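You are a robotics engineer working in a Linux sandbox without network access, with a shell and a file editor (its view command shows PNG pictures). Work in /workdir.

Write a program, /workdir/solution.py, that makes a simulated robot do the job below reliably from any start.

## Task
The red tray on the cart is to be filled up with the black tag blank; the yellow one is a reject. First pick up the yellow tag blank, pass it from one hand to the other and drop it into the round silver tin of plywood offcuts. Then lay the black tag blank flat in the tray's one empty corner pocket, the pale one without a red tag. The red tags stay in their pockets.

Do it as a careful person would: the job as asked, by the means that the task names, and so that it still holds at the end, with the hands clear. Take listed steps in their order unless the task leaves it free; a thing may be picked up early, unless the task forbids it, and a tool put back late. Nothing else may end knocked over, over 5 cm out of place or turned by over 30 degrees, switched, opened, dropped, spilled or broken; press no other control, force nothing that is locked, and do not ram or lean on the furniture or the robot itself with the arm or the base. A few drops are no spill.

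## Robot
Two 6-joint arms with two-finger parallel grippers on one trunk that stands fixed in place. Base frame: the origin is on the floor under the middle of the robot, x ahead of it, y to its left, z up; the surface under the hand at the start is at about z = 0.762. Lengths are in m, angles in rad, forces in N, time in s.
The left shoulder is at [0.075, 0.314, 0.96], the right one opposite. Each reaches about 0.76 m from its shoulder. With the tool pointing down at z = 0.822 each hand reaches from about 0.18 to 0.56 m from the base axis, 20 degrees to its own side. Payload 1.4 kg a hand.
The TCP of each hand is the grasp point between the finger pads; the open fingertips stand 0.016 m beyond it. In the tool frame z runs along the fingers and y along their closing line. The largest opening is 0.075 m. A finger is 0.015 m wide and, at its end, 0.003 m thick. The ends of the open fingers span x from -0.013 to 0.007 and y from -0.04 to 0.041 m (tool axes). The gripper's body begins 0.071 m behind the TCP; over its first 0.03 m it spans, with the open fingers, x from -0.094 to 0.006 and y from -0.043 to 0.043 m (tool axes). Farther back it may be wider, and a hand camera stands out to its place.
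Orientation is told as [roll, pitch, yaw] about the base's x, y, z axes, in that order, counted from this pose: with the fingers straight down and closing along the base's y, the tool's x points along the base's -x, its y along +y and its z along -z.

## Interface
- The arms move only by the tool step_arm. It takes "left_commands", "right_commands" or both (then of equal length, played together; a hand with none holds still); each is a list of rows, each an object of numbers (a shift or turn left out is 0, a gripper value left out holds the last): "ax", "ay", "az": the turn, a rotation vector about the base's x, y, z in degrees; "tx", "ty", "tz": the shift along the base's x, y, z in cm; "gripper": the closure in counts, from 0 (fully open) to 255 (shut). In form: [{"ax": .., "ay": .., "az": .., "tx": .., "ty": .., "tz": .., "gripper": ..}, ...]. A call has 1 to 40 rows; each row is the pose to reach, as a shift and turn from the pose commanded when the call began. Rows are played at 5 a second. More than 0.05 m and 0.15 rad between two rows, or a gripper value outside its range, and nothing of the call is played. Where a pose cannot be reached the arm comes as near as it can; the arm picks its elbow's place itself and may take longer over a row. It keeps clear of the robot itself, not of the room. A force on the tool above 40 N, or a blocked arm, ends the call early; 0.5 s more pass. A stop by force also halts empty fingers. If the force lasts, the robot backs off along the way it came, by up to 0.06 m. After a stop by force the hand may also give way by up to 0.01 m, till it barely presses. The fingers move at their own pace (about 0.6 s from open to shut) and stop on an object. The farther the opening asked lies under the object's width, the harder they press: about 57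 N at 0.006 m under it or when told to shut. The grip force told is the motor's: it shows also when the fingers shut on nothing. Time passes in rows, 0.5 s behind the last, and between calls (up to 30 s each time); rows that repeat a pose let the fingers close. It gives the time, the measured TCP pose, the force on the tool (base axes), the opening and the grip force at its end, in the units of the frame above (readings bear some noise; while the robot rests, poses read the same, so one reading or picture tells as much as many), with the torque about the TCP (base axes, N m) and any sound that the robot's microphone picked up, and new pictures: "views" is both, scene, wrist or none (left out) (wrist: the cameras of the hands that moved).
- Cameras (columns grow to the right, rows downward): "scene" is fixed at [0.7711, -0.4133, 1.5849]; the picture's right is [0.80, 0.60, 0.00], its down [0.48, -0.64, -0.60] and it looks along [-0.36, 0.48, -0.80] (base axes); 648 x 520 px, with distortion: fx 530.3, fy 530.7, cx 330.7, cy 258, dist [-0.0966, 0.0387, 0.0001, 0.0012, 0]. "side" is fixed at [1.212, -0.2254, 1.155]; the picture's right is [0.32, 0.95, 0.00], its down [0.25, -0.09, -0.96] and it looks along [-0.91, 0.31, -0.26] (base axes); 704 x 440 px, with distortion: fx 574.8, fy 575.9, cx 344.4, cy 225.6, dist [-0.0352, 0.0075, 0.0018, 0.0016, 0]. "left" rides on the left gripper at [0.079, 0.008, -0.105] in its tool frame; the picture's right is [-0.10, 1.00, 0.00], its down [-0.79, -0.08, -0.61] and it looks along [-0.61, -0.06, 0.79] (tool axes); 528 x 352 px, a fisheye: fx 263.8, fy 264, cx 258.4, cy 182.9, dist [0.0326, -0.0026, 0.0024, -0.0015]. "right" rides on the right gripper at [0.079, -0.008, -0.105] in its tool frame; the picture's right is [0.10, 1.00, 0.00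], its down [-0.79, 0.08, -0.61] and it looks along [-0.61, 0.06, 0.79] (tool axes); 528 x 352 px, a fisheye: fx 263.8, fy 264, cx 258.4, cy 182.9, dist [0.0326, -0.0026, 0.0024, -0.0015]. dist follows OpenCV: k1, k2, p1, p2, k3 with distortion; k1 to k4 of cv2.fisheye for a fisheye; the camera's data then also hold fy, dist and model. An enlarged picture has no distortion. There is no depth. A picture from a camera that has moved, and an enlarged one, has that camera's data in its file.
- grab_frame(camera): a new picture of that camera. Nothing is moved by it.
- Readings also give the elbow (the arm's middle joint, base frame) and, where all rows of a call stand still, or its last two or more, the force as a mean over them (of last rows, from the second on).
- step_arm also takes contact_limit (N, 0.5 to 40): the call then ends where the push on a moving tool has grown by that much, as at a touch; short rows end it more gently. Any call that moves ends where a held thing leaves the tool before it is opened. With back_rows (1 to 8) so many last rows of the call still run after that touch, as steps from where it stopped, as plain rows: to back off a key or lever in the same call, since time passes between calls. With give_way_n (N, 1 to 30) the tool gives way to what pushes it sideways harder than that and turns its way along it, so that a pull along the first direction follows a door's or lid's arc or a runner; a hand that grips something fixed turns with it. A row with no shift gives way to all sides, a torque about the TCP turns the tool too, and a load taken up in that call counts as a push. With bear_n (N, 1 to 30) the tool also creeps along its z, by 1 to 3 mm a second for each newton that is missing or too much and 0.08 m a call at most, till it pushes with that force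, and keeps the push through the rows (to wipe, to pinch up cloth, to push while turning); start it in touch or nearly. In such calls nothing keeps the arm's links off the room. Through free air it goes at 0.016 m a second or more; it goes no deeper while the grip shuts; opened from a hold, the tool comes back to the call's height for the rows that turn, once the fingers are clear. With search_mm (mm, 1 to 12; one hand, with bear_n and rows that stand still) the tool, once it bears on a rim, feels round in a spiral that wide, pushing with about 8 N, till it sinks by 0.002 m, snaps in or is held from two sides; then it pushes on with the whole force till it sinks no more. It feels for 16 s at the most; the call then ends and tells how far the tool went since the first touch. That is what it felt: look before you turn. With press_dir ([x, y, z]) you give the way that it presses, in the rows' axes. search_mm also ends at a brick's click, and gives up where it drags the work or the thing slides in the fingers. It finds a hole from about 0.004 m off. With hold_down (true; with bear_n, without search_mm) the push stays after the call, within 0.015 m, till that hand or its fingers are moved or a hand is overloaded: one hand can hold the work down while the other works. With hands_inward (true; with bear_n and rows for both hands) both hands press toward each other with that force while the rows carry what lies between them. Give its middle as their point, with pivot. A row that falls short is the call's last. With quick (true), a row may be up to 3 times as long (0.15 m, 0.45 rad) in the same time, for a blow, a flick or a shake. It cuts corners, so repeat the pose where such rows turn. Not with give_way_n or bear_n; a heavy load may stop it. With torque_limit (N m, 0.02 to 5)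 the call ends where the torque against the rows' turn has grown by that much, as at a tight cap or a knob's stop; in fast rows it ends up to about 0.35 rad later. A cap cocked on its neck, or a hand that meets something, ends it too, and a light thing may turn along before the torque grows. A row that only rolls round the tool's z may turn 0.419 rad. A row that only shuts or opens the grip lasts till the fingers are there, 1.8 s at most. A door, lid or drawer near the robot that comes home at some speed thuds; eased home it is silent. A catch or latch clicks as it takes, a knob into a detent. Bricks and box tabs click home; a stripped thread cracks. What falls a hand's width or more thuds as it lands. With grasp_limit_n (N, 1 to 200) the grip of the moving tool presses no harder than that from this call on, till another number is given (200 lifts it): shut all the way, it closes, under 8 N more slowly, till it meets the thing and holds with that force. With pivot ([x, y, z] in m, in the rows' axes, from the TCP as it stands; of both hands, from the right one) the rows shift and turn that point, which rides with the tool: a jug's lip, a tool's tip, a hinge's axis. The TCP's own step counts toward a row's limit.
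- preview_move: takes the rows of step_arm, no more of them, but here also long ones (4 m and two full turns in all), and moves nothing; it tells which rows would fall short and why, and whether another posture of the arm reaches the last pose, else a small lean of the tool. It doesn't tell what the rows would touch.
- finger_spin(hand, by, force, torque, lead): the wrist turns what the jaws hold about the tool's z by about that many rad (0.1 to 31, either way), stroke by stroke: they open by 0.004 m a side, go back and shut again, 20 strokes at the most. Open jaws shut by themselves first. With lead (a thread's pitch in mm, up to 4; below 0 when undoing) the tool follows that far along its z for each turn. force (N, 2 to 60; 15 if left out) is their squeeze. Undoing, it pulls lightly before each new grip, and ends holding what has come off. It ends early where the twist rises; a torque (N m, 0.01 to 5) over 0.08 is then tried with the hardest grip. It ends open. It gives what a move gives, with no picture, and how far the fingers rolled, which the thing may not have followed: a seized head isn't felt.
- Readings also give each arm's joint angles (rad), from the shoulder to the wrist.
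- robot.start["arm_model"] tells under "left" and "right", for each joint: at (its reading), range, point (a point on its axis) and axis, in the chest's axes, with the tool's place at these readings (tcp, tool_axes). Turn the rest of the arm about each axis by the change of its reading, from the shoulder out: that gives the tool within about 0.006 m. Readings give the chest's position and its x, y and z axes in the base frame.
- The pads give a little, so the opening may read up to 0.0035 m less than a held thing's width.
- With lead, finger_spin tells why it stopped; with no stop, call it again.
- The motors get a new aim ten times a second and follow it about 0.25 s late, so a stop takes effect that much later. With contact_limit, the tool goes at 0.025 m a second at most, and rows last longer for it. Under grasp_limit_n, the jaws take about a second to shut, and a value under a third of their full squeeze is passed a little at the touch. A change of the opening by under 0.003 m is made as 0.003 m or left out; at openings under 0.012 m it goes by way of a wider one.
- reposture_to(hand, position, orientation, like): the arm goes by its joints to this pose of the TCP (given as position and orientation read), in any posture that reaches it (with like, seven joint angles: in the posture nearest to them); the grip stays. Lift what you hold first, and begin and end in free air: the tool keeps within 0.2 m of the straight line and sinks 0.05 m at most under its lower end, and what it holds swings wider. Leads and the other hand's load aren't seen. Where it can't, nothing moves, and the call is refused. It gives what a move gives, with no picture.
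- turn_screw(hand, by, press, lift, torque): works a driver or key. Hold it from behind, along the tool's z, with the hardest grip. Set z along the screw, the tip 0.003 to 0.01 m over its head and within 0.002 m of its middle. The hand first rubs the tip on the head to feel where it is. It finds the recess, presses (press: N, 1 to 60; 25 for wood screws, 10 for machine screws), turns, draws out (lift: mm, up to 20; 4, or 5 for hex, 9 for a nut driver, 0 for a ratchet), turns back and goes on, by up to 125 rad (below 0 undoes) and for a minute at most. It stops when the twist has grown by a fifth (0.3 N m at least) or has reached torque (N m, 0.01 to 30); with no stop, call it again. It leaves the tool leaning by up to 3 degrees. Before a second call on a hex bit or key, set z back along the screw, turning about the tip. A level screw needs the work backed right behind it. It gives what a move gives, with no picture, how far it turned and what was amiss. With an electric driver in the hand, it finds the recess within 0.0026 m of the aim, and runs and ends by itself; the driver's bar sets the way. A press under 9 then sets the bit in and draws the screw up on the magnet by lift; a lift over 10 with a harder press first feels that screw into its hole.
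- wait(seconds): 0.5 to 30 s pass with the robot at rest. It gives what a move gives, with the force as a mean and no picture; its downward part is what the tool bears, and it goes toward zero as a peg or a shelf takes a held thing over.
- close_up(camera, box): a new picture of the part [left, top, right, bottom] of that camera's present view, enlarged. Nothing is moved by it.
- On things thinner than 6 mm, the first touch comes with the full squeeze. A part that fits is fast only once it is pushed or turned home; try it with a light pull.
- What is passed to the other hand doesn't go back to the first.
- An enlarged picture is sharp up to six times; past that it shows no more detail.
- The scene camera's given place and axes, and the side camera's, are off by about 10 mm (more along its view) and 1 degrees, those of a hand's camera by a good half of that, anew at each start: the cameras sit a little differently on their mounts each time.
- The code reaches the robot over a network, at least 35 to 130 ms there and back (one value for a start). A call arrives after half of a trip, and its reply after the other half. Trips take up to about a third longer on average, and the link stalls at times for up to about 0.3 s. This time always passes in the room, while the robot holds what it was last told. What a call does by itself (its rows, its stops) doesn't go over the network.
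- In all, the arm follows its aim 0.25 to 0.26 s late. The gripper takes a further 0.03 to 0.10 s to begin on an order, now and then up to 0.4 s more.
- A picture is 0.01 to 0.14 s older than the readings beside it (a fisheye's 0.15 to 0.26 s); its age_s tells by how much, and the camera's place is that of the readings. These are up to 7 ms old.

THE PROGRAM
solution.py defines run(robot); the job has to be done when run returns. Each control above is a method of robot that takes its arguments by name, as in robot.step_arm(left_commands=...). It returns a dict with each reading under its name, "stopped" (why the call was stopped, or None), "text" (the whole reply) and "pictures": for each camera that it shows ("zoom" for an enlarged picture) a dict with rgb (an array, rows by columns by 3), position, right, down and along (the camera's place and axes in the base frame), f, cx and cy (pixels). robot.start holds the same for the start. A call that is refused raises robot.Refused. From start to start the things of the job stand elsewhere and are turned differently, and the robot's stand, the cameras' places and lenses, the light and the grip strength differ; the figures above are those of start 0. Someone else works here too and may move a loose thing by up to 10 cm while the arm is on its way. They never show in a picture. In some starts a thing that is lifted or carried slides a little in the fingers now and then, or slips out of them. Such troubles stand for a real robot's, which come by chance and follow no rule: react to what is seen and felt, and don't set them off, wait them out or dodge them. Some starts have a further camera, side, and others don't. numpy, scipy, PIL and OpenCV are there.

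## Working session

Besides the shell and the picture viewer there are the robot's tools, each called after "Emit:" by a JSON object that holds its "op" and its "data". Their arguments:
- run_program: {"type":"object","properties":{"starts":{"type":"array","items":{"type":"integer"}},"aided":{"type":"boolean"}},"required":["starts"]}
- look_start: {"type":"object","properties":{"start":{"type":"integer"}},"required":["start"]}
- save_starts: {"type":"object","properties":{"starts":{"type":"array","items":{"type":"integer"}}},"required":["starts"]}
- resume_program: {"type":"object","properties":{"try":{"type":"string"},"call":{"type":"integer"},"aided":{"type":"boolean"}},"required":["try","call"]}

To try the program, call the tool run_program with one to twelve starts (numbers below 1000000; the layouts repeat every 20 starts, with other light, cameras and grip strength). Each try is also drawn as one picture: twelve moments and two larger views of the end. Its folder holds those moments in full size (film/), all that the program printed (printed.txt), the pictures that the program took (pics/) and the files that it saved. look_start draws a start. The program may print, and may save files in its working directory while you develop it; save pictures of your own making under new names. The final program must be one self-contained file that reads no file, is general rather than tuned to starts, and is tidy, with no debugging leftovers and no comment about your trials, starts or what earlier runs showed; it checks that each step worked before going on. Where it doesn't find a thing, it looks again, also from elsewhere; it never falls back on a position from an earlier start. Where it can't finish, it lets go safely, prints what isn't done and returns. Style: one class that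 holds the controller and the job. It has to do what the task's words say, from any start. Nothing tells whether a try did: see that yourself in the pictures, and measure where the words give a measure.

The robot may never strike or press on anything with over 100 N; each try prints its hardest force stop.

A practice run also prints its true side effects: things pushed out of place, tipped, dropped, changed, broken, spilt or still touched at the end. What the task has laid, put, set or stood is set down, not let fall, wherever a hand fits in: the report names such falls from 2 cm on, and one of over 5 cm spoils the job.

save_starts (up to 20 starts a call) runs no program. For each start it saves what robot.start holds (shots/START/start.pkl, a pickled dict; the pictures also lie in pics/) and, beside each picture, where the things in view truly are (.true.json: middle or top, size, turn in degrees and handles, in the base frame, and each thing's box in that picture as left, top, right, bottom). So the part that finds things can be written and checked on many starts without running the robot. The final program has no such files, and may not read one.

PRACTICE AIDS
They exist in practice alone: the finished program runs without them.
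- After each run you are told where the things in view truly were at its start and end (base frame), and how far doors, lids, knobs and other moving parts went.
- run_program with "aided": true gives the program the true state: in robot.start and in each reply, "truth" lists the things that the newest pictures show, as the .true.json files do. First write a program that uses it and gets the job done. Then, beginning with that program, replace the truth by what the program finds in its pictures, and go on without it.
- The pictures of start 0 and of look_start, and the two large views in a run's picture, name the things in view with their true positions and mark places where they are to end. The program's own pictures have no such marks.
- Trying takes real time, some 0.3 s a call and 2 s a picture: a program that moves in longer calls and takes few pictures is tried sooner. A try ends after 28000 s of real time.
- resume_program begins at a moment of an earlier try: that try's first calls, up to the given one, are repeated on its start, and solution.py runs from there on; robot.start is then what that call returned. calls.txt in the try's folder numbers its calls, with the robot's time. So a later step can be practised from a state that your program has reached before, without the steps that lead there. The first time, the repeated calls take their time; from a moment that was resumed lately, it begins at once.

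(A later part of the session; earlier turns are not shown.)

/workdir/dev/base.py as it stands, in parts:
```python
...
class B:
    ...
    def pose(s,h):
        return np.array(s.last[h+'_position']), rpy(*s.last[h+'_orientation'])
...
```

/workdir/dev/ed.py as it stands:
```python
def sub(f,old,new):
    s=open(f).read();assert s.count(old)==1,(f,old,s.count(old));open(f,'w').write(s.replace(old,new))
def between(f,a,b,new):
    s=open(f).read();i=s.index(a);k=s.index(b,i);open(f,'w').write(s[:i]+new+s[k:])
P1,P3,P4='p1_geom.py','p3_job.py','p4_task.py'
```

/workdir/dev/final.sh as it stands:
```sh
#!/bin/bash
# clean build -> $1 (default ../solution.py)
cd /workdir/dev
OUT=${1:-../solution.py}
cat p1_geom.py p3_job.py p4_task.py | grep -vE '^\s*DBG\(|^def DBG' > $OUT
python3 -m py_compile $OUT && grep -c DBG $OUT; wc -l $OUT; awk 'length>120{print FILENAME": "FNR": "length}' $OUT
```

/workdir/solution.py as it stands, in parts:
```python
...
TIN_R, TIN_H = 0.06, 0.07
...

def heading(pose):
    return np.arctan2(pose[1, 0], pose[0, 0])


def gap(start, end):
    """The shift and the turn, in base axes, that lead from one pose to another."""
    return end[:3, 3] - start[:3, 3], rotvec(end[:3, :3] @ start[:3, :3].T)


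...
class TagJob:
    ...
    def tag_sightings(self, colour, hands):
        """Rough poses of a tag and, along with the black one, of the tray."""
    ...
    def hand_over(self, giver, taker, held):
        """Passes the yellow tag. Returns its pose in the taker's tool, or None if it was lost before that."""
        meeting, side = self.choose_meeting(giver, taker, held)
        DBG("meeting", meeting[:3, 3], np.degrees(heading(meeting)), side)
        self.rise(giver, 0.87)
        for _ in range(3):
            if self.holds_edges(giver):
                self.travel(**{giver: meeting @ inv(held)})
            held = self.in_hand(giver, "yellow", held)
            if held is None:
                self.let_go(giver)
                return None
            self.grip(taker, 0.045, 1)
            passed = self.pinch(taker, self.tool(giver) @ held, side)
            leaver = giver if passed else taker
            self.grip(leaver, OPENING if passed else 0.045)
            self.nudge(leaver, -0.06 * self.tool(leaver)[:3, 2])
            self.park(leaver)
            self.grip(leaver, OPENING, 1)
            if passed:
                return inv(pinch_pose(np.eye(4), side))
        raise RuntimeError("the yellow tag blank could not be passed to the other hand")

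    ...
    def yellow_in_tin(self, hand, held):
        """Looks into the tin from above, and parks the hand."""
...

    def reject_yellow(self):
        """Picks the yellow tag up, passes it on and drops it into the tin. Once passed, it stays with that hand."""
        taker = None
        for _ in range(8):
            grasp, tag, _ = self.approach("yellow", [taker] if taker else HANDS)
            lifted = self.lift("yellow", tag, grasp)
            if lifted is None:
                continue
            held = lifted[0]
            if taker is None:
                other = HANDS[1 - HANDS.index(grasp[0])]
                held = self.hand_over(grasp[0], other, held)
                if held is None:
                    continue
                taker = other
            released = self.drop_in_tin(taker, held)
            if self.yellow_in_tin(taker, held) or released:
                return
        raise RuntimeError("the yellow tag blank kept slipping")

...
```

Emit:
{"op": "run_program", "data": {"starts": [207,208,217,200,203,206,210,213]}}

```text
start 207: the program ran to its end; ended at 169 s after 145 calls; force stops 0; side effects: none; picture: runs/024_start207/film.png
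truly, at the start (base frame, m): yellow tag blank middle [0.485, 0.493, 0.764], turned 158.0 degrees; offcut tin middle [0.466, -0.268, 0.797], turned -6.0 degrees; black tag blank middle [0.45, 0.139, 0.771], turned -90.0 degrees; red tray corner pocket top [0.427, 0.015, 0.766], turned -90.0 degrees; red tag blank middle [0.427, 0.098, 0.768], turned -90.0 degrees; red tag blank middle [0.482, 0.015, 0.768], turned -90.0 degrees; red tag blank middle [0.482, 0.098, 0.768], turned -90.0 degrees; red tag blank middle [0.427, 0.18, 0.768], turned -90.0 degrees; red tag blank middle [0.427, 0.263, 0.768], turned -90.0 degrees; red tag blank middle [0.559, 0.015, 0.768], turned -90.0 degrees; plywood offcut middle [0.5, -0.271, 0.769], turned 84.0 degrees; plywood offcut middle [0.473, -0.301, 0.769], turned 12.0 degrees; red tag blank middle [0.482, 0.18, 0.768], turned -90.0 degrees; red tray middle [0.52, 0.139, 0.765], turned -90.0 degrees; red tag blank middle [0.559, 0.098, 0.768], turned -90.0 degrees; red tag blank middle [0.482, 0.263, 0.768], turned -90.0 degrees
truly, at the end (base frame, m): yellow tag blank middle [0.475, -0.264, 0.774], turned -174.0 degrees; offcut tin middle [0.466, -0.268, 0.797], turned -6.0 degrees; black tag blank middle [0.427, 0.015, 0.768], turned -90.0 degrees; red tray corner pocket top [0.427, 0.015, 0.766], turned -90.0 degrees; red tag blank middle [0.427, 0.263, 0.768], turned -90.0 degrees; red tag blank middle [0.482, 0.263, 0.768], turned -90.0 degrees
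[160|95] seating [-0.6  -0.31 -0.35] 0.796 [-0.15 -0.51 -0.55 -0.2 ]
Done: the yellow tag blank is in the tin, and the black one lies in the tray's corner pocket.

start 208: the program ran to its end; ended at 166 s after 151 calls; force stops 0; side effects: none; picture: runs/024_start208/film.png
truly, at the start (base frame, m): yellow tag blank middle [0.373, 0.5, 0.764], turned -134.0 degrees; offcut tin middle [0.474, -0.267, 0.797], turned -35.0 degrees; black tag blank middle [0.381, 0.1, 0.771], turned -90.0 degrees; red tray corner pocket top [0.357, -0.024, 0.766], turned -90.0 degrees; plywood offcut middle [0.44, -0.268, 0.769], turned -89.0 degrees; plywood offcut middle [0.464, -0.3, 0.769], turned -17.0 degrees; plywood offcut middle [0.463, -0.235, 0.769], turned -161.0 degrees; plywood offcut middle [0.502, -0.286, 0.769], turned 55.0 degrees; plywood offcut middle [0.501, -0.246, 0.769], turned 127.0 degrees; red tag blank middle [0.358, 0.224, 0.768], turned -90.0 degrees; red tag blank middle [0.412, 0.224, 0.768], turned -90.0 degrees; red tag blank middle [0.357, 0.141, 0.768], turned -90.0 degrees; red tag blank middle [0.413, 0.141, 0.768], turned -90.0 degrees; red tag blank middle [0.413, -0.024, 0.768], turned -90.0 degrees; red tag blank middle [0.489, 0.224, 0.768], turned -90.0 degrees; red tag blank middle [0.358, 0.059, 0.768], turned -90.0 degrees
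truly, at the end (base frame, m): yellow tag blank middle [0.477, -0.26, 0.774], turned -174.0 degrees; offcut tin middle [0.474, -0.267, 0.797], turned -35.0 degrees; black tag blank middle [0.357, -0.024, 0.768], turned -90.0 degrees; red tray corner pocket top [0.358, -0.024, 0.766], turned -90.0 degrees; red tag blank middle [0.358, 0.224, 0.768], turned -90.0 degrees; plywood offcut middle [0.464, -0.3, 0.769], turned -17.0 degrees; plywood offcut middle [0.44, -0.268, 0.769], turned -89.0 degrees; red tag blank middle [0.413, 0.224, 0.768], turned -90.0 degrees
[158|111] seating [-0.42  0.07  0.11] 1.015 [-0.39 -0.15  0.61  0.37]
Done: the yellow tag blank is in the tin, and the black one lies in the tray's corner pocket.

start 217: the program ran to its end; ended at 187 s after 189 calls; force stops 0; side effects: none; picture: runs/024_start217/film.png
truly, at the start (base frame, m): yellow tag blank middle [0.528, 0.517, 0.764], turned -115.0 degrees; offcut tin middle [0.427, -0.136, 0.797], turned 159.0 degrees; black tag blank middle [0.5, 0.284, 0.771], turned -90.0 degrees; red tray corner pocket top [0.476, 0.16, 0.766], turned -90.0 degrees; plywood offcut middle [0.446, -0.164, 0.769], turned 33.0 degrees; plywood offcut middle [0.46, -0.127, 0.769], turned 105.0 degrees; plywood offcut middle [0.429, -0.102, 0.769], turned 177.0 degrees; red tag blank middle [0.477, 0.408, 0.768], turned -90.0 degrees; stop box plug middle [0.334, -0.035, 0.592], turned -90.0 degrees; red tag blank middle [0.476, 0.325, 0.768], turned -90.0 degrees; red tag blank middle [0.531, 0.408, 0.768], turned -90.0 degrees
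truly, at the end (base frame, m): yellow tag blank middle [0.437, -0.129, 0.774], turned -153.0 degrees; offcut tin middle [0.427, -0.136, 0.797], turned 159.0 degrees; black tag blank middle [0.476, 0.16, 0.768], turned -90.0 degrees; red tray corner pocket top [0.477, 0.16, 0.766], turned -90.0 degrees; red tag blank middle [0.477, 0.408, 0.768], turned -90.0 degrees; red tag blank middle [0.477, 0.325, 0.768], turned -90.0 degrees; red tag blank middle [0.532, 0.408, 0.768], turned -90.0 degrees
[180|139] seating [-0.16  0.44  0.26] 1.01 [-0.04 -0.48  0.56  1.  ]
Done: the yellow tag blank is in the tin, and the black one lies in the tray's corner pocket.

start 200: the program ran to its end; ended at 191 s after 170 calls; force stops 0; side effects: none; picture: runs/024_start200/film.png
truly, at the start (base frame, m): yellow tag blank middle [0.538, 0.376, 0.764], turned 152.0 degrees; offcut tin middle [0.573, -0.13, 0.797], turned -122.0 degrees; black tag blank middle [0.45, 0.14, 0.771], turned -90.0 degrees; red tray corner pocket top [0.427, 0.016, 0.766], turned -90.0 degrees; red tag blank middle [0.482, 0.016, 0.768], turned -90.0 degrees; red tag blank middle [0.427, 0.099, 0.768], turned -90.0 degrees; plywood offcut middle [0.54, -0.122, 0.769], turned -104.0 degrees; red tag blank middle [0.482, 0.099, 0.768], turned -90.0 degrees; red tag blank middle [0.427, 0.264, 0.768], turned -90.0 degrees; plywood offcut middle [0.555, -0.159, 0.769], turned -32.0 degrees; plywood offcut middle [0.571, -0.096, 0.769], turned -176.0 degrees; red tag blank middle [0.427, 0.181, 0.768], turned -90.0 degrees; red tag blank middle [0.559, 0.016, 0.768], turned -90.0 degrees; red tag blank middle [0.482, 0.264, 0.768], turned -90.0 degrees; plywood offcut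 middle [0.595, -0.156, 0.769], turned 40.0 degrees; red tag blank middle [0.482, 0.181, 0.768], turned -90.0 degrees
truly, at the end (base frame, m): yellow tag blank middle [0.581, -0.13, 0.774], turned -162.0 degrees; offcut tin middle [0.573, -0.13, 0.797], turned -122.0 degrees; black tag blank middle [0.426, 0.015, 0.768], turned -90.0 degrees; red tray corner pocket top [0.427, 0.016, 0.766], turned -90.0 degrees; red tag blank middle [0.427, 0.264, 0.768], turned -90.0 degrees; red tag blank middle [0.482, 0.264, 0.768], turned -90.0 degrees
[183|112] seating [-0.73  0.49  0.33] 0.74 [-0.16 -0.54  0.82  1.21]
Done: the yellow tag blank is in the tin, and the black one lies in the tray's corner pocket.

start 203: the program ran to its end; ended at 173 s after 179 calls; force stops 0; side effects: none; picture: runs/024_start203/film.png
truly, at the start (base frame, m): yellow tag blank middle [0.334, 0.525, 0.764], turned -118.0 degrees; offcut tin middle [0.428, -0.069, 0.797], turned -174.0 degrees; black tag blank middle [0.45, 0.255, 0.771], turned -90.0 degrees; red tray corner pocket top [0.426, 0.131, 0.766], turned -90.0 degrees; plywood offcut middle [0.421, -0.102, 0.769], turned -12.0 degrees; plywood offcut middle [0.394, -0.072, 0.769], turned -84.0 degrees; plywood offcut middle [0.453, -0.046, 0.769], turned 132.0 degrees; plywood offcut middle [0.414, -0.038, 0.769], turned -156.0 degrees; red tag blank middle [0.427, 0.379, 0.768], turned -90.0 degrees; red tag blank middle [0.426, 0.296, 0.768], turned -90.0 degrees; red tag blank middle [0.427, 0.214, 0.768], turned -90.0 degrees; red tag blank middle [0.481, 0.379, 0.768], turned -90.0 degrees; red tag blank middle [0.482, 0.296, 0.768], turned -90.0 degrees; red tag blank middle [0.481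, 0.214, 0.768], turned -90.0 degrees; red tray middle [0.52, 0.255, 0.765], turned -90.0 degrees; red tag blank middle [0.558, 0.379, 0.768], turned -90.0 degrees
truly, at the end (base frame, m): yellow tag blank middle [0.43, -0.064, 0.774], turned -143.0 degrees; offcut tin middle [0.428, -0.069, 0.797], turned -174.0 degrees; black tag blank middle [0.426, 0.131, 0.768], turned -90.0 degrees; red tray corner pocket top [0.426, 0.131, 0.766], turned -90.0 degrees; red tag blank middle [0.426, 0.379, 0.768], turned -90.0 degrees; red tag blank middle [0.481, 0.379, 0.768], turned -90.0 degrees; red tag blank middle [0.426, 0.296, 0.768], turned -90.0 degrees; red tag blank middle [0.481, 0.297, 0.768], turned -90.0 degrees
[166|136] seating [-0.42  0.48 -0.22] 0.946 [-0.26 -0.97 -0.18  0.52]
Done: the yellow tag blank is in the tin, and the black one lies in the tray's corner pocket.

start 206: the program ran to its end; ended at 183 s after 161 calls; force stops 0; side effects: none; picture: runs/024_start206/film.png
truly, at the start (base frame, m): yellow tag blank middle [0.369, 0.303, 0.764], turned 33.0 degrees; offcut tin middle [0.488, -0.297, 0.797], turned 160.0 degrees; black tag blank middle [0.388, 0.05, 0.771], turned -90.0 degrees; red tray corner pocket top [0.364, -0.074, 0.766], turned -90.0 degrees; red tag blank middle [0.365, 0.091, 0.768], turned -90.0 degrees; red tag blank middle [0.365, 0.009, 0.768], turned -90.0 degrees; red tag blank middle [0.365, 0.174, 0.768], turned -90.0 degrees; red tag blank middle [0.419, -0.074, 0.768], turned -90.0 degrees; red tag blank middle [0.42, 0.091, 0.768], turned -90.0 degrees; red tag blank middle [0.42, 0.009, 0.768], turned -90.0 degrees; red tag blank middle [0.42, 0.174, 0.768], turned -90.0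 degrees; red tray middle [0.458, 0.05, 0.765], turned -90.0 degrees; plywood offcut middle [0.456, -0.286, 0.769], turned -110.0 degrees; red tag blank middle [0.496, -0.074, 0.768], turned -90.0 degrees; plywood offcut middle [0.489, -0.263, 0.769], turned 178.0 degrees; red tag blank middle [0.497, 0.091, 0.768], turned -90.0 degrees
truly, at the end (base frame, m): yellow tag blank middle [0.501, -0.295, 0.774], turned 3.0 degrees; offcut tin middle [0.488, -0.297, 0.797], turned 160.0 degrees; black tag blank middle [0.364, -0.074, 0.768], turned -90.0 degrees; red tray corner pocket top [0.364, -0.074, 0.766], turned -90.0 degrees; plywood offcut middle [0.467, -0.324, 0.769], turned -38.0 degrees; plywood offcut middle [0.456, -0.286, 0.769], turned -110.0 degrees; red tag blank middle [0.365, 0.174, 0.768], turned -90.0 degrees
[174|122] seating [-0.9  -0.24  0.04] 0.514 [ 0.33 -0.91 -0.24  1.  ]
Done: the yellow tag blank is in the tin, and the black one lies in the tray's corner pocket.

start 210: the program ran to its end; ended at 194 s after 152 calls; force stops 0; side effects: none; picture: runs/024_start210/film.png
truly, at the start (base frame, m): yellow tag blank middle [0.416, 0.2, 0.764], turned 104.0 degrees; offcut tin middle [0.475, -0.454, 0.797], turned 12.0 degrees; black tag blank middle [0.45, -0.112, 0.771], turned -90.0 degrees; red tray corner pocket top [0.426, -0.236, 0.766], turned -90.0 degrees; red tag blank middle [0.427, -0.153, 0.768], turned -90.0 degrees; red tag blank middle [0.482, -0.236, 0.768], turned -90.0 degrees; plywood offcut middle [0.444, -0.44, 0.769], turned -114.0 degrees; plywood offcut middle [0.479, -0.42, 0.769], turned 174.0 degrees; red tag blank middle [0.481, -0.153, 0.768], turned -90.0 degrees;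 plywood offcut middle [0.452, -0.479, 0.769], turned -42.0 degrees; red tag blank middle [0.426, -0.071, 0.768], turned -90.0 degrees; plywood offcut middle [0.508, -0.447, 0.769], turned 102.0 degrees; red tag blank middle [0.559, -0.236, 0.768], turned -90.0 degrees; plywood offcut middle [0.492, -0.483, 0.769], turned 30.0 degrees; red tag blank middle [0.482, -0.071, 0.768], turned -90.0 degrees; red tray middle [0.52, -0.112, 0.765], turned -90.0 degrees
truly, at the end (base frame, m): yellow tag blank middle [0.482, -0.451, 0.774], turned 166.0 degrees; offcut tin middle [0.475, -0.454, 0.797], turned 12.0 degrees; black tag blank middle [0.427, -0.237, 0.768], turned -90.0 degrees; red tray corner pocket top [0.426, -0.236, 0.766], turned -90.0 degrees; plywood offcut middle [0.444, -0.44, 0.769], turned -114.0 degrees; plywood offcut middle [0.452, -0.479, 0.769], turned -42.0 degrees; plywood offcut middle [0.479, -0.42, 0.769], turned 174.0 degrees; plywood offcut middle [0.499, -0.486, 0.769], turned 25.0 degrees
[187|106] seating [ 0.32  0.18 -0.13] 1.136 [ 0.09 -0.08 -0.36 -0.19]
Done: the yellow tag blank is in the tin, and the black one lies in the tray's corner pocket.

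start 213: the program ran to its end; ended at 180 s after 168 calls; force stops 0; side effects: none; picture: runs/024_start213/film.png
truly, at the start (base frame, m): yellow tag blank middle [0.502, 0.6, 0.764], turned 15.0 degrees; offcut tin middle [0.404, -0.079, 0.797], turned -2.0 degrees; black tag blank middle [0.45, 0.249, 0.771], turned -90.0 degrees; red tray corner pocket top [0.426, 0.125, 0.766], turned -90.0 degrees; plywood offcut middle [0.376, -0.098, 0.769], turned -56.0 degrees; plywood offcut middle [0.438, -0.08, 0.769], turned 88.0 degrees; plywood offcut middle [0.416, -0.047, 0.769], turned 160.0 degrees; red tag blank middle [0.427, 0.373, 0.768], turned -90.0 degrees; stop box plug middle [0.284, -0.035, 0.592], turned -90.0 degrees; red tag blank middle [0.481, 0.373, 0.768], turned -90.0 degrees; red tag blank middle [0.426, 0.29, 0.768], turned -90.0 degrees
truly, at the end (base frame, m): yellow tag blank middle [0.415, -0.074, 0.774], turned 31.0 degrees; offcut tin middle [0.404, -0.079, 0.797], turned -2.0 degrees; black tag blank middle [0.426, 0.125, 0.768], turned -90.0 degrees; red tray corner pocket top [0.427, 0.125, 0.766], turned -90.0 degrees; red tag blank middle [0.427, 0.373, 0.768], turned -90.0 degrees; red tag blank middle [0.482, 0.373, 0.768], turned -90.0 degrees; red tag blank middle [0.427, 0.29, 0.768], turned -90.0 degrees; red tag blank middle [0.481, 0.29, 0.768], turned -90.0 degrees
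[173|123] seating [-0.6   0.08  0.13] 0.904 [ 0.74 -1.04 -0.49  1.29]
Done: the yellow tag blank is in the tin, and the black one lies in the tray's corner pocket.
```

```bash
cd /workdir/dev; cat > e8.py <<'E'
from ed import *
sub(P4,'''    def reject_yellow(self):''','''    def yellow_astray(self):
        """Whether a fixed camera shows the yellow tag outside the tin."""
        return any(np.linalg.norm(gap(tag, self.tin)[0][:2]) > TIN_R for tag, _ in self.tag_sightings("yellow", ()))

    def reject_yellow(self):''')
sub(P4,'''            if self.yellow_in_tin(taker, held) or released:
                return
''','''            if self.yellow_in_tin(taker, held) or (released and not self.yellow_astray()):
                return
''')
E
python3 e8.py; ./final.sh; cat > lint.py <<'E'
import ast,re,sys
src=open('/workdir/solution.py').read();T=ast.parse(src)
names=[n.name for n in ast.walk(T) if isinstance(n,ast.FunctionDef)]+[t.id for n in T.body if isinstance(n,ast.Assign) for x in n.targets for t in ast.walk(x) if isinstance(t,ast.Name)]+[a.asname or a.name for n in T.body if isinstance(n,(ast.Import,ast.ImportFrom)) for a in n.names]
print('unused',[n for n in names if len(re.findall(r'\b'+n+r'\b',src))<2])
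import builtins
glob=set(names)|set(dir(builtins))|{'TagJob'}
for f in ast.walk(T):
    if isinstance(f,ast.FunctionDef):
        st={n.id for n in ast.walk(f) if isinstance(n,ast.Name) and isinstance(n.ctx,ast.Store)}|{a.arg for g in ast.walk(f) if isinstance(g,(ast.FunctionDef,ast.Lambda)) for a in g.args.args+([g.args.vararg] if g.args.vararg else [])+([g.args.kwarg] if g.args.kwarg else [])+g.args.kwonlyargs}
        ld={n.id for n in ast.walk(f) if isinstance(n,ast.Name) and isinstance(n.ctx,ast.Load)}
        if st-ld-{'_','self'}: print(f.name,'unused local',st-ld-{'_','self'})
        if ld-st-glob: print(f.name,'free',ld-st-glob)
print('self.',{a for a in re.findall(r'self\.(\w+)',src)}-set(names)-set(re.findall(r'self\.(\w+) = ',src)))
E
python3 lint.py; sed -n 1,16p ../solution.py
```

```text
0
1238 ../solution.py
unused ['heading', '__init__']
score free {'step', 'outside', 'inside', 'seen'}
posed free {'start'}
run free {'why'}
misses free {'found', 'good', 'across', 'edges'}
ready free {'held', 'wanted', 'hand', 'self', 'low'}
self. set()
"""Yellow tag blank: hand to hand and into the tin. Black tag blank: into the tray's empty pocket.

The arms' readings are off by millimetres and degrees, so the fixed cameras only show where to go.
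All fine work is steered by the hand cameras: what such a camera sees is kept in the base frame as
that hand reads it, and is measured again as the hand comes nearer.
"""
import contextlib
import itertools

import cv2
import numpy as np
from scipy.ndimage import map_coordinates
from scipy.spatial.transform import Rotation

HANDS = ("left", "right")
SIDE = {"left": 1, "right": -1}
```

```bash
cd /workdir/dev; cat > e9.py <<'E'
from ed import *
sub(P1,'''def heading(pose):
    return np.arctan2(pose[1, 0], pose[0, 0])


''','')
sub(P4,"np.degrees(heading(meeting)), ","")
E
python3 e9.py; ./final.sh; python3 lint.py | head -1; sed -n '/# -* the black tag/,$p' ../solution.py
```

```text
0
1234 ../solution.py
unused ['__init__']
    # ------------------------------------------------------------ the black tag

    def carry_to_pocket(self, hand, tray, held):
        """Steers the held tag, low over the tray, to just above the pocket. Returns the tray's pose, or None.

        It aims a little away from the camera, in whose slanting view the tag's front end seems to have more room.
        """
        tips = [(x, y * TAG_W / 2, TIP_Z) for x in (TIP_BACK, TIP_FRONT) for y in (-1, 1)]
        for step in range(16):
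            held = self.in_hand(hand, "black", held)
            if held is None:
                return None
            tag = self.tool(hand) @ held
            tray = self.see_tray(hand, tray, tag)
            if tray is None:
                return None
            pocket = self.pocket(tray, tag) @ frame(-X * 0.0003)
            low = max(TAG_T, TIP_PLAY - apply(inv(held), tips)[:, 2].min()) + 0.001
            wanted = 0.0008 - 0.0001 * max(0, step - 8)

            def ready():
                margin, heights = seating(pocket, self.tool(hand) @ held)
                return margin > wanted and heights.mean() < low + 0.0015

            if ready():
                break
            margin = seating(pocket, tag)[0]
            if margin < -0.004:
                shift, turn = gap(tag, pocket @ frame(Z * (low + (0.004 if margin > -0.04 else CARRY))))
                share = min(1, 0.045 / np.linalg.norm(shift), 0.4 / np.linalg.norm(turn))
                tray = self.advance(hand, moved(tag, shift * share, turn * share) @ inv(held), tray, 0.002)
                if tray is None:
                    return None
                continue
            for _ in range(6):
                shift, turn = gap(self.tool(hand), pocket @ frame(Z * low) @ inv(held))
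                if not self.nudge(hand, 0.7 * shift, 0.7 * turn) or ready():
                    break
        return tray

    def needs_regrip(self, grasp, tray, tag):
        """Whether a tag should be laid down half-way, as this grasp misses the pocket or brushes the tin there."""
        pose = grasp_pose(self.pocket(self.tray, tag), grasp[1])
        cramped = self.room(grasp[0], pose) < 0 or self.crowding(pose) > 0.012
        return cramped and np.linalg.norm(gap(tag, self.pocket(tray, tag))[0]) > 0.1

    def draw_in(self, grasp, tray, tag):
        """Sets the fingertips on a tag that rests on the pocket's edge, and slides it home."""
        hand = grasp[0]
        seen = self.touch_down("black", tag, grasp, 0.02, TAG_T)
        if seen is None:
            return
        tray, tag = seen @ inv(tag) @ tray, seen
        for _ in range(10):
            tray, tag = self.see_both(hand, tray, tag)
            if tray is None or self.seated(tray, tag):
                return
            shift, turn = gap(tag, self.pocket(tray, tag))
            shift += 0.03 * (tag[:3, 2] - tray[:3, 2])      # and downhill
            self.nudge(hand, shift * (1, 1, 0) * min(1.5, 0.005 / np.linalg.norm(shift)), turn * Z, 0.004)

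    def seated(self, tray, tag):
        """Whether a tag lies flat in the pocket. Its front end is seen best, and so judged most closely."""
        margin, heights = seating(self.pocket(tray, tag), tag)
        return margin > -0.0008 and heights.max() < 0.0023 and heights[1:3].mean() < 0.001

    def fill_tray(self):
        """Lays the black tag into the empty pocket, and looks that it lies flat in there."""
        for _ in range(6):
            grasp, tag, tray = self.approach("black", HANDS)
            hand = grasp[0]
            if seating(self.pocket(tray, tag), tag)[0] < -0.012:
                lifted = self.lift("black", tag, grasp)
                if lifted is None:
                    continue
                held, lay = lifted
                tray = lay @ inv(tag) @ tray
                if self.needs_regrip(grasp, tray, lay):
                    self.advance(hand, midway(lay, self.pocket(tray, lay)) @ frame(Z * CARRY) @ inv(held), tray)
                    self.let_go(hand)
                    continue
                tray = self.carry_to_pocket(hand, tray, held)
                if tray is None:
                    self.let_go(hand)
                    continue
                tag = self.pocket(tray, self.tool(hand) @ held)
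                self.grip(hand, 0.054, 3)
            for _ in range(3):
                shown = self.advance(hand, grasp_pose(tag @ frame(Z * 0.025), grasp[1]), tray)
                if shown is None:
                    break
                self.grip(hand, OPENING, 2)
                tray, tag = self.see_both(hand, shown, shown @ inv(tray) @ tag)
                if tray is None or seating(self.pocket(tray, tag), tag)[0] < -0.015:
                    break
                if self.seated(tray, tag):
                    self.park(hand)
                    return
                self.draw_in(grasp, tray, tag)
            self.let_go(hand)
        raise RuntimeError("the black tag blank would not go into the pocket")

    def run(self):
        undone = ["the yellow tag blank is not in the tin", "the black tag blank is not in its pocket"]
        try:
            self.prepare()
            for step in (self.reject_yellow, self.fill_tray):
                step()
                undone.pop(0)
            print("Done: the yellow tag blank is in the tin, and the black one lies in the tray's corner pocket.")
        except Exception as why:        # whatever the cause, the hands let go safely
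            print(f"Not done: {' and '.join(undone)} ({why}).")
            for hand in HANDS:
                with contextlib.suppress(RuntimeError, self.robot.Refused):
                    self.let_go(hand)


def run(robot):
    TagJob(robot).run()
```

Emit:
{"op": "run_program", "data": {"starts": [300,301,302,303,304,305,306,307,308,309]}}

```text
start 300: the program ran to its end; ended at 172 s after 148 calls; force stops 0; side effects: none; picture: runs/025_start300/film.png
truly, at the start (base frame, m): yellow tag blank middle [0.538, 0.376, 0.764], turned 152.0 degrees; offcut tin middle [0.573, -0.13, 0.797], turned -122.0 degrees; black tag blank middle [0.45, 0.14, 0.771], turned -90.0 degrees; red tray corner pocket top [0.426, 0.016, 0.766], turned -90.0 degrees; plywood offcut middle [0.555, -0.159, 0.769], turned -32.0 degrees; plywood offcut middle [0.54, -0.122, 0.769], turned -104.0 degrees; plywood offcut middle [0.595, -0.156, 0.769], turned 40.0 degrees; red tag blank middle [0.482, 0.016, 0.768], turned -90.0 degrees; stop box plug middle [0.284, -0.135, 0.592], turned -90.0 degrees; red tag blank middle [0.559, 0.016, 0.768], turned -90.0 degrees; red tag blank middle [0.427, 0.264, 0.768], turned -90.0 degrees; red tag blank middle [0.613, 0.016, 0.768], turned -90.0 degrees; white plastic block middle [0.76, -0.145, 0.769], turned -82.0 degrees; red tag blank middle [0.427, 0.099, 0.768], turned -90.0 degrees; red tag blank middle [0.481, 0.264, 0.768], turned -90.0 degrees; red tag blank middle [0.481, 0.099, 0.768], turned -90.0 degrees
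truly, at the end (base frame, m): yellow tag blank middle [0.579, -0.124, 0.774], turned -155.0 degrees; offcut tin middle [0.573, -0.13, 0.797], turned -122.0 degrees; black tag blank middle [0.426, 0.017, 0.768], turned -90.0 degrees; red tray corner pocket top [0.427, 0.016, 0.766], turned -90.0 degrees; red tag blank middle [0.427, 0.264, 0.768], turned -90.0 degrees; red tag blank middle [0.482, 0.264, 0.768], turned -90.0 degrees
Done: the yellow tag blank is in the tin, and the black one lies in the tray's corner pocket.

start 301: the program ran to its end; ended at 194 s after 160 calls; force stops 0; side effects: none; picture: runs/025_start301/film.png
truly, at the start (base frame, m): yellow tag blank middle [0.404, 0.485, 0.764], turned -100.0 degrees; offcut tin middle [0.42, -0.254, 0.797], turned -10.0 degrees; black tag blank middle [0.365, 0.1, 0.771], turned -90.0 degrees; red tray corner pocket top [0.341, -0.024, 0.766], turned -90.0 degrees; red tag blank middle [0.342, 0.059, 0.768], turned -90.0 degrees; red tag blank middle [0.396, -0.024, 0.768], turned -90.0 degrees; red tag blank middle [0.397, 0.059, 0.768], turned -90.0 degrees; red tag blank middle [0.342, 0.141, 0.768], turned -90.0 degrees; red tag blank middle [0.473, -0.024, 0.768], turned -90.0 degrees; red tray middle [0.435, 0.1, 0.765], turned -90.0 degrees; red tag blank middle [0.397, 0.141, 0.768], turned -90.0 degrees; red tag blank middle [0.474, 0.059, 0.768], turned -90.0 degrees; plywood offcut middle [0.389, -0.269, 0.769], turned -64.0 degrees; red tag blank middle [0.528, -0.024, 0.768], turned -90.0 degrees; red tag blank middle [0.342, 0.224, 0.768], turned -90.0 degrees; red tag blank middle [0.474, 0.141, 0.768], turned -90.0 degrees
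truly, at the end (base frame, m): yellow tag blank middle [0.432, -0.252, 0.774], turned -170.0 degrees; offcut tin middle [0.42, -0.254, 0.797], turned -10.0 degrees; black tag blank middle [0.341, -0.025, 0.768], turned -90.0 degrees; red tray corner pocket top [0.342, -0.024, 0.766], turned -90.0 degrees; red tag blank middle [0.342, 0.224, 0.768], turned -90.0 degrees; red tag blank middle [0.397, 0.224, 0.768], turned -90.0 degrees; plywood offcut middle [0.389, -0.269, 0.769], turned -64.0 degrees; plywood offcut middle [0.425, -0.288, 0.769], turned 8.0 degrees; red tag blank middle [0.342, 0.141, 0.768], turned -90.0 degrees
Done: the yellow tag blank is in the tin, and the black one lies in the tray's corner pocket.

start 302: the program ran to its end; ended at 195 s after 166 calls; force stops 0; side effects: none; picture: runs/025_start302/film.png
truly, at the start (base frame, m): yellow tag blank middle [0.279, 0.326, 0.764], turned 104.0 degrees; offcut tin middle [0.454, -0.374, 0.797], turned 9.0 degrees; black tag blank middle [0.4, -0.026, 0.771], turned -90.0 degrees; red tray corner pocket top [0.376, -0.15, 0.766], turned -90.0 degrees; red tag blank middle [0.377, 0.098, 0.768], turned -90.0 degrees; red tag blank middle [0.377, 0.015, 0.768], turned -90.0 degrees; red tag blank middle [0.376, -0.067, 0.768], turned -90.0 degrees; red tag blank middle [0.431, -0.15, 0.768], turned -90.0 degrees; red tag blank middle [0.432, 0.098, 0.768], turned -90.0 degrees; red tag blank middle [0.432, 0.015, 0.768], turned -90.0 degrees; red tag blank middle [0.431, -0.067, 0.768], turned -90.0 degrees; red tag blank middle [0.508, -0.15, 0.768], turned -90.0 degrees; red tray middle [0.47, -0.026, 0.765], turned -90.0 degrees; plywood offcut middle [0.424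, -0.359, 0.769], turned -117.0 degrees; plywood offcut middle [0.459, -0.34, 0.769], turned 171.0 degrees; red tag blank middle [0.509, 0.098, 0.768], turned -90.0 degrees
truly, at the end (base frame, m): yellow tag blank middle [0.464, -0.377, 0.774], turned 167.0 degrees; offcut tin middle [0.454, -0.374, 0.797], turned 9.0 degrees; black tag blank middle [0.377, -0.15, 0.768], turned -90.0 degrees; red tray corner pocket top [0.376, -0.15, 0.766], turned -90.0 degrees; plywood offcut middle [0.43, -0.398, 0.769], turned -45.0 degrees; plywood offcut middle [0.424, -0.359, 0.769], turned -117.0 degrees; plywood offcut middle [0.47, -0.405, 0.769], turned 27.0 degrees; plywood offcut middle [0.459, -0.34, 0.769], turned 171.0 degrees
Done: the yellow tag blank is in the tin, and the black one lies in the tray's corner pocket.

start 303: the program ran to its end; ended at 185 s after 162 calls; force stops 0; side effects: none; picture: runs/025_start303/film.png
truly, at the start (base frame, m): yellow tag blank middle [0.334, 0.525, 0.764], turned -118.0 degrees; offcut tin middle [0.428, -0.069, 0.797], turned -174.0 degrees; black tag blank middle [0.45, 0.255, 0.771], turned -90.0 degrees; red tray corner pocket top [0.426, 0.131, 0.766], turned -90.0 degrees; plywood offcut middle [0.421, -0.102, 0.769], turned -12.0 degrees; plywood offcut middle [0.457, -0.086, 0.769], turned 60.0 degrees; plywood offcut middle [0.394, -0.072, 0.769], turned -84.0 degrees; plywood offcut middle [0.453, -0.046, 0.769], turned 132.0 degrees; plywood offcut middle [0.414, -0.038, 0.769], turned -156.0 degrees; red tag blank middle [0.427, 0.379, 0.768], turned -90.0 degrees; red tag blank middle [0.426, 0.296, 0.768], turned -90.0 degrees; red tag blank middle [0.427, 0.214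, 0.768], turned -90.0 degrees; red tag blank middle [0.481, 0.379, 0.768], turned -90.0 degrees; red tag blank middle [0.482, 0.296, 0.768], turned -90.0 degrees; red tag blank middle [0.481, 0.214, 0.768], turned -90.0 degrees; red tray middle [0.52, 0.255, 0.765], turned -90.0 degrees
truly, at the end (base frame, m): yellow tag blank middle [0.434, -0.061, 0.774], turned -147.0 degrees; offcut tin middle [0.428, -0.069, 0.797], turned -174.0 degrees; black tag blank middle [0.427, 0.131, 0.768], turned -90.0 degrees; red tray corner pocket top [0.426, 0.131, 0.766], turned -90.0 degrees; red tag blank middle [0.426, 0.379, 0.768], turned -90.0 degrees; red tag blank middle [0.481, 0.379, 0.768], turned -90.0 degrees; red tag blank middle [0.428, 0.296, 0.768], turned -90.0 degrees; red tag blank middle [0.48, 0.297, 0.768], turned -90.0 degrees
Done: the yellow tag blank is in the tin, and the black one lies in the tray's corner pocket.

start 304: the program ran to its end; ended at 158 s after 140 calls; force stops 0; side effects: none; picture: runs/025_start304/film.png
truly, at the start (base frame, m): yellow tag blank middle [0.386, 0.54, 0.764], turned -147.0 degrees; offcut tin middle [0.412, -0.051, 0.797], turned -57.0 degrees; black tag blank middle [0.45, 0.218, 0.771], turned -90.0 degrees; red tray corner pocket top [0.426, 0.094, 0.766], turned -90.0 degrees; plywood offcut middle [0.39, -0.077, 0.769], turned -39.0 degrees; plywood offcut middle [0.43, -0.08, 0.769], turned 33.0 degrees; red tag blank middle [0.427, 0.342, 0.768], turned -90.0 degrees; plywood offcut middle [0.38, -0.039, 0.769], turned -111.0 degrees; red tag blank middle [0.426, 0.259, 0.768], turned -90.0 degrees; red tag blank middle [0.481, 0.342, 0.768], turned -90.0 degrees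; plywood offcut middle [0.414, -0.017, 0.769], turned 177.0 degrees; red tag blank middle [0.482, 0.259, 0.768], turned -90.0 degrees; red tag blank middle [0.427, 0.177, 0.768], turned -90.0 degrees; red tag blank middle [0.481, 0.177, 0.768], turned -90.0 degrees; red tag blank middle [0.558, 0.342, 0.768], turned -90.0 degrees; red tray middle [0.52, 0.218, 0.765], turned -90.0 degrees
truly, at the end (base frame, m): yellow tag blank middle [0.419, -0.044, 0.774], turned -137.0 degrees; offcut tin middle [0.412, -0.051, 0.797], turned -58.0 degrees; black tag blank middle [0.426, 0.094, 0.768], turned -90.0 degrees; red tray corner pocket top [0.427, 0.094, 0.766], turned -90.0 degrees; red tag blank middle [0.427, 0.342, 0.768], turned -90.0 degrees; red tag blank middle [0.482, 0.342, 0.768], turned -90.0 degrees; red tag blank middle [0.427, 0.259, 0.768], turned -90.0 degrees
Done: the yellow tag blank is in the tin, and the black one lies in the tray's corner pocket.

start 305: the program ran to its end; ended at 201 s after 178 calls; force stops 0; side effects: none; picture: runs/025_start305/film.png
truly, at the start (base frame, m): yellow tag blank middle [0.405, 0.453, 0.764], turned 163.0 degrees; offcut tin middle [0.445, -0.211, 0.797], turned 5.0 degrees; black tag blank middle [0.436, 0.05, 0.771], turned -90.0 degrees; red tray corner pocket top [0.412, -0.074, 0.766], turned -90.0 degrees; red tag blank middle [0.413, 0.174, 0.768], turned -90.0 degrees; red tag blank middle [0.413, 0.091, 0.768], turned -90.0 degrees; red tag blank middle [0.468, 0.174, 0.768], turned -90.0 degrees; red tag blank middle [0.413, 0.009, 0.768], turned -90.0 degrees; red tag blank middle [0.468, 0.091, 0.768], turned -90.0 degrees; plywood offcut middle [0.416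, -0.194, 0.769], turned -121.0 degrees; red tag blank middle [0.467, -0.074, 0.768], turned -90.0 degrees; plywood offcut middle [0.453, -0.178, 0.769], turned 167.0 degrees; plywood offcut middle [0.419, -0.233, 0.769], turned -49.0 degrees; red tag blank middle [0.468, 0.009, 0.768], turned -90.0 degrees; red tray middle [0.506, 0.05, 0.765], turned -90.0 degrees; red tag blank middle [0.545, 0.174, 0.768], turned -90.0 degrees
truly, at the end (base frame, m): yellow tag blank middle [0.456, -0.206, 0.774], turned -164.0 degrees; offcut tin middle [0.445, -0.211, 0.797], turned 5.0 degrees; black tag blank middle [0.413, -0.074, 0.768], turned -90.0 degrees; red tray corner pocket top [0.413, -0.074, 0.766], turned -90.0 degrees; plywood offcut middle [0.419, -0.233, 0.769], turned -49.0 degrees
Done: the yellow tag blank is in the tin, and the black one lies in the tray's corner pocket.

start 306: the program ran to its end; ended at 187 s after 150 calls; force stops 0; side effects: none; picture: runs/025_start306/film.png
truly, at the start (base frame, m): yellow tag blank middle [0.369, 0.303, 0.764], turned 33.0 degrees; offcut tin middle [0.488, -0.297, 0.797], turned 160.0 degrees; black tag blank middle [0.388, 0.05, 0.771], turned -90.0 degrees; red tray corner pocket top [0.364, -0.074, 0.766], turned -90.0 degrees; red tag blank middle [0.364, 0.091, 0.768], turned -90.0 degrees; red tag blank middle [0.365, 0.174, 0.768], turned -90.0 degrees; red tag blank middle [0.365, 0.009, 0.768], turned -90.0 degrees; red tag blank middle [0.42, 0.091, 0.768], turned -90.0 degrees; red tag blank middle [0.42, -0.074, 0.768], turned -90.0 degrees; red tag blank middle [0.419, 0.174, 0.768], turned -90.0 degrees; red tag blank middle [0.419, 0.009, 0.768], turned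 -90.0 degrees; red tray middle [0.458, 0.05, 0.765], turned -90.0 degrees; red tag blank middle [0.497, 0.091, 0.768], turned -90.0 degrees; red tag blank middle [0.497, -0.074, 0.768], turned -90.0 degrees; red tag blank middle [0.496, 0.174, 0.768], turned -90.0 degrees; red tag blank middle [0.496, 0.009, 0.768], turned -90.0 degrees
truly, at the end (base frame, m): yellow tag blank middle [0.497, -0.292, 0.774], turned 4.0 degrees; offcut tin middle [0.488, -0.297, 0.797], turned 160.0 degrees; black tag blank middle [0.365, -0.074, 0.768], turned -90.0 degrees; red tray corner pocket top [0.364, -0.074, 0.766], turned -90.0 degrees; plywood offcut middle [0.467, -0.324, 0.769], turned -38.0 degrees; plywood offcut middle [0.456, -0.286, 0.769], turned -110.0 degrees; plywood offcut middle [0.507, -0.325, 0.769], turned 34.0 degrees
Done: the yellow tag blank is in the tin, and the black one lies in the tray's corner pocket.

start 307: the program ran to its end; ended at 204 s after 187 calls; force stops 0; side effects: none; picture: runs/025_start307/film.png
truly, at the start (base frame, m): yellow tag blank middle [0.485, 0.493, 0.764], turned 158.0 degrees; offcut tin middle [0.466, -0.268, 0.797], turned -6.0 degrees; black tag blank middle [0.45, 0.139, 0.771], turned -90.0 degrees; red tray corner pocket top [0.427, 0.015, 0.766], turned -90.0 degrees; red tag blank middle [0.427, 0.18, 0.768], turned -90.0 degrees; red tag blank middle [0.427, 0.098, 0.768], turned -90.0 degrees; red tag blank middle [0.427, 0.263, 0.768], turned -90.0 degrees; red tag blank middle [0.482, 0.18, 0.768], turned -90.0 degrees; red tag blank middle [0.482, 0.098, 0.768], turned -90.0 degrees; red tag blank middle [0.482, 0.263, 0.768], turned -90.0 degrees; red tray middle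 [0.52, 0.139, 0.765], turned -90.0 degrees; red tag blank middle [0.482, 0.015, 0.768], turned -90.0 degrees; plywood offcut middle [0.441, -0.246, 0.769], turned -132.0 degrees; red tag blank middle [0.559, 0.18, 0.768], turned -90.0 degrees; plywood offcut middle [0.48, -0.237, 0.769], turned 156.0 degrees; plywood offcut middle [0.437, -0.285, 0.769], turned -60.0 degrees
truly, at the end (base frame, m): yellow tag blank middle [0.475, -0.264, 0.774], turned -172.0 degrees; offcut tin middle [0.466, -0.268, 0.797], turned -6.0 degrees; black tag blank middle [0.426, 0.015, 0.768], turned -90.0 degrees; red tray corner pocket top [0.426, 0.015, 0.766], turned -90.0 degrees; red tag blank middle [0.427, 0.263, 0.768], turned -90.0 degrees; plywood offcut middle [0.437, -0.285, 0.769], turned -60.0 degrees; plywood offcut middle [0.473, -0.301, 0.769], turned 12.0 degrees; red tag blank middle [0.482, 0.263, 0.768], turned -90.0 degrees; plywood offcut middle [0.441, -0.246, 0.769], turned -132.0 degrees
Done: the yellow tag blank is in the tin, and the black one lies in the tray's corner pocket.

start 308: the program ran to its end; ended at 193 s after 163 calls; force stops 0; side effects: none; picture: runs/025_start308/film.png
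truly, at the start (base frame, m): yellow tag blank middle [0.373, 0.5, 0.764], turned -134.0 degrees; offcut tin middle [0.474, -0.267, 0.797], turned -35.0 degrees; black tag blank middle [0.381, 0.1, 0.771], turned -90.0 degrees; red tray corner pocket top [0.357, -0.024, 0.766], turned -90.0 degrees; red tag blank middle [0.412, -0.024, 0.768], turned -90.0 degrees; red tag blank middle [0.358, 0.059, 0.768], turned -90.0 degrees; red tag blank middle [0.413, 0.059, 0.768], turned -90.0 degrees; red tag blank middle [0.489, -0.024, 0.768], turned -90.0 degrees; red tag blank middle [0.358, 0.141, 0.768], turned -90.0 degrees; red tray middle [0.451, 0.1, 0.765], turned -90.0 degrees; red tag blank middle [0.49, 0.059, 0.768], turned -90.0 degrees; red tag blank middle [0.413, 0.141, 0.768], turned -90.0 degrees; red tag blank middle [0.544, -0.024, 0.768], turned -90.0 degrees; plywood offcut middle [0.464, -0.3, 0.769], turned -17.0 degrees; red tag blank middle [0.545, 0.059, 0.768], turned -90.0 degrees; plywood offcut middle [0.502, -0.286, 0.769], turned 55.0 degrees
truly, at the end (base frame, m): yellow tag blank middle [0.485, -0.263, 0.774], turned -177.0 degrees; offcut tin middle [0.474, -0.267, 0.797], turned -35.0 degrees; black tag blank middle [0.357, -0.024, 0.768], turned -90.0 degrees; red tray corner pocket top [0.357, -0.024, 0.766], turned -90.0 degrees; red tag blank middle [0.358, 0.224, 0.768], turned -90.0 degrees; plywood offcut middle [0.464, -0.3, 0.769], turned -17.0 degrees; red tag blank middle [0.413, 0.224, 0.768], turned -90.0 degrees
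Done: the yellow tag blank is in the tin, and the black one lies in the tray's corner pocket.

start 309: the program ran to its end; ended at 164 s after 145 calls; force stops 0; side effects: none; picture: runs/025_start309/film.png
truly, at the start (base frame, m): yellow tag blank middle [0.356, 0.395, 0.764], turned -136.0 degrees; offcut tin middle [0.495, -0.175, 0.797], turned 64.0 degrees; black tag blank middle [0.451, 0.1, 0.771], turned -90.0 degrees; red tray corner pocket top [0.427, -0.024, 0.766], turned -90.0 degrees; red tag blank middle [0.428, 0.224, 0.768], turned -90.0 degrees; red tag blank middle [0.428, 0.141, 0.768], turned -90.0 degrees; red tag blank middle [0.483, 0.224, 0.768], turned -90.0 degrees; red tag blank middle [0.483, 0.141, 0.768], turned -90.0 degrees; red tag blank middle [0.428, 0.059, 0.768], turned -90.0 degrees; plywood offcut middle [0.47, -0.152, 0.769], turned -134.0 degrees; red tag blank middle [0.482, -0.024, 0.768], turned -90.0 degrees; plywood offcut middle [0.465, -0.191, 0.769], turned -62.0 degrees; red tag blank middle [0.56, 0.224, 0.768], turned -90.0 degrees; red tag blank middle [0.483, 0.059, 0.768], turned -90.0 degrees; plywood offcut middle [0.51, -0.144, 0.769], turned 154.0 degrees; red tray middle [0.521, 0.1, 0.765], turned -90.0 degrees
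truly, at the end (base frame, m): yellow tag blank middle [0.505, -0.169, 0.774], turned -161.0 degrees; offcut tin middle [0.495, -0.175, 0.797], turned 64.0 degrees; black tag blank middle [0.427, -0.024, 0.768], turned -90.0 degrees; red tray corner pocket top [0.428, -0.024, 0.766], turned -90.0 degrees; red tag blank middle [0.428, 0.224, 0.768], turned -90.0 degrees
Done: the yellow tag blank is in the tin, and the black one lies in the tray's corner pocket.
```

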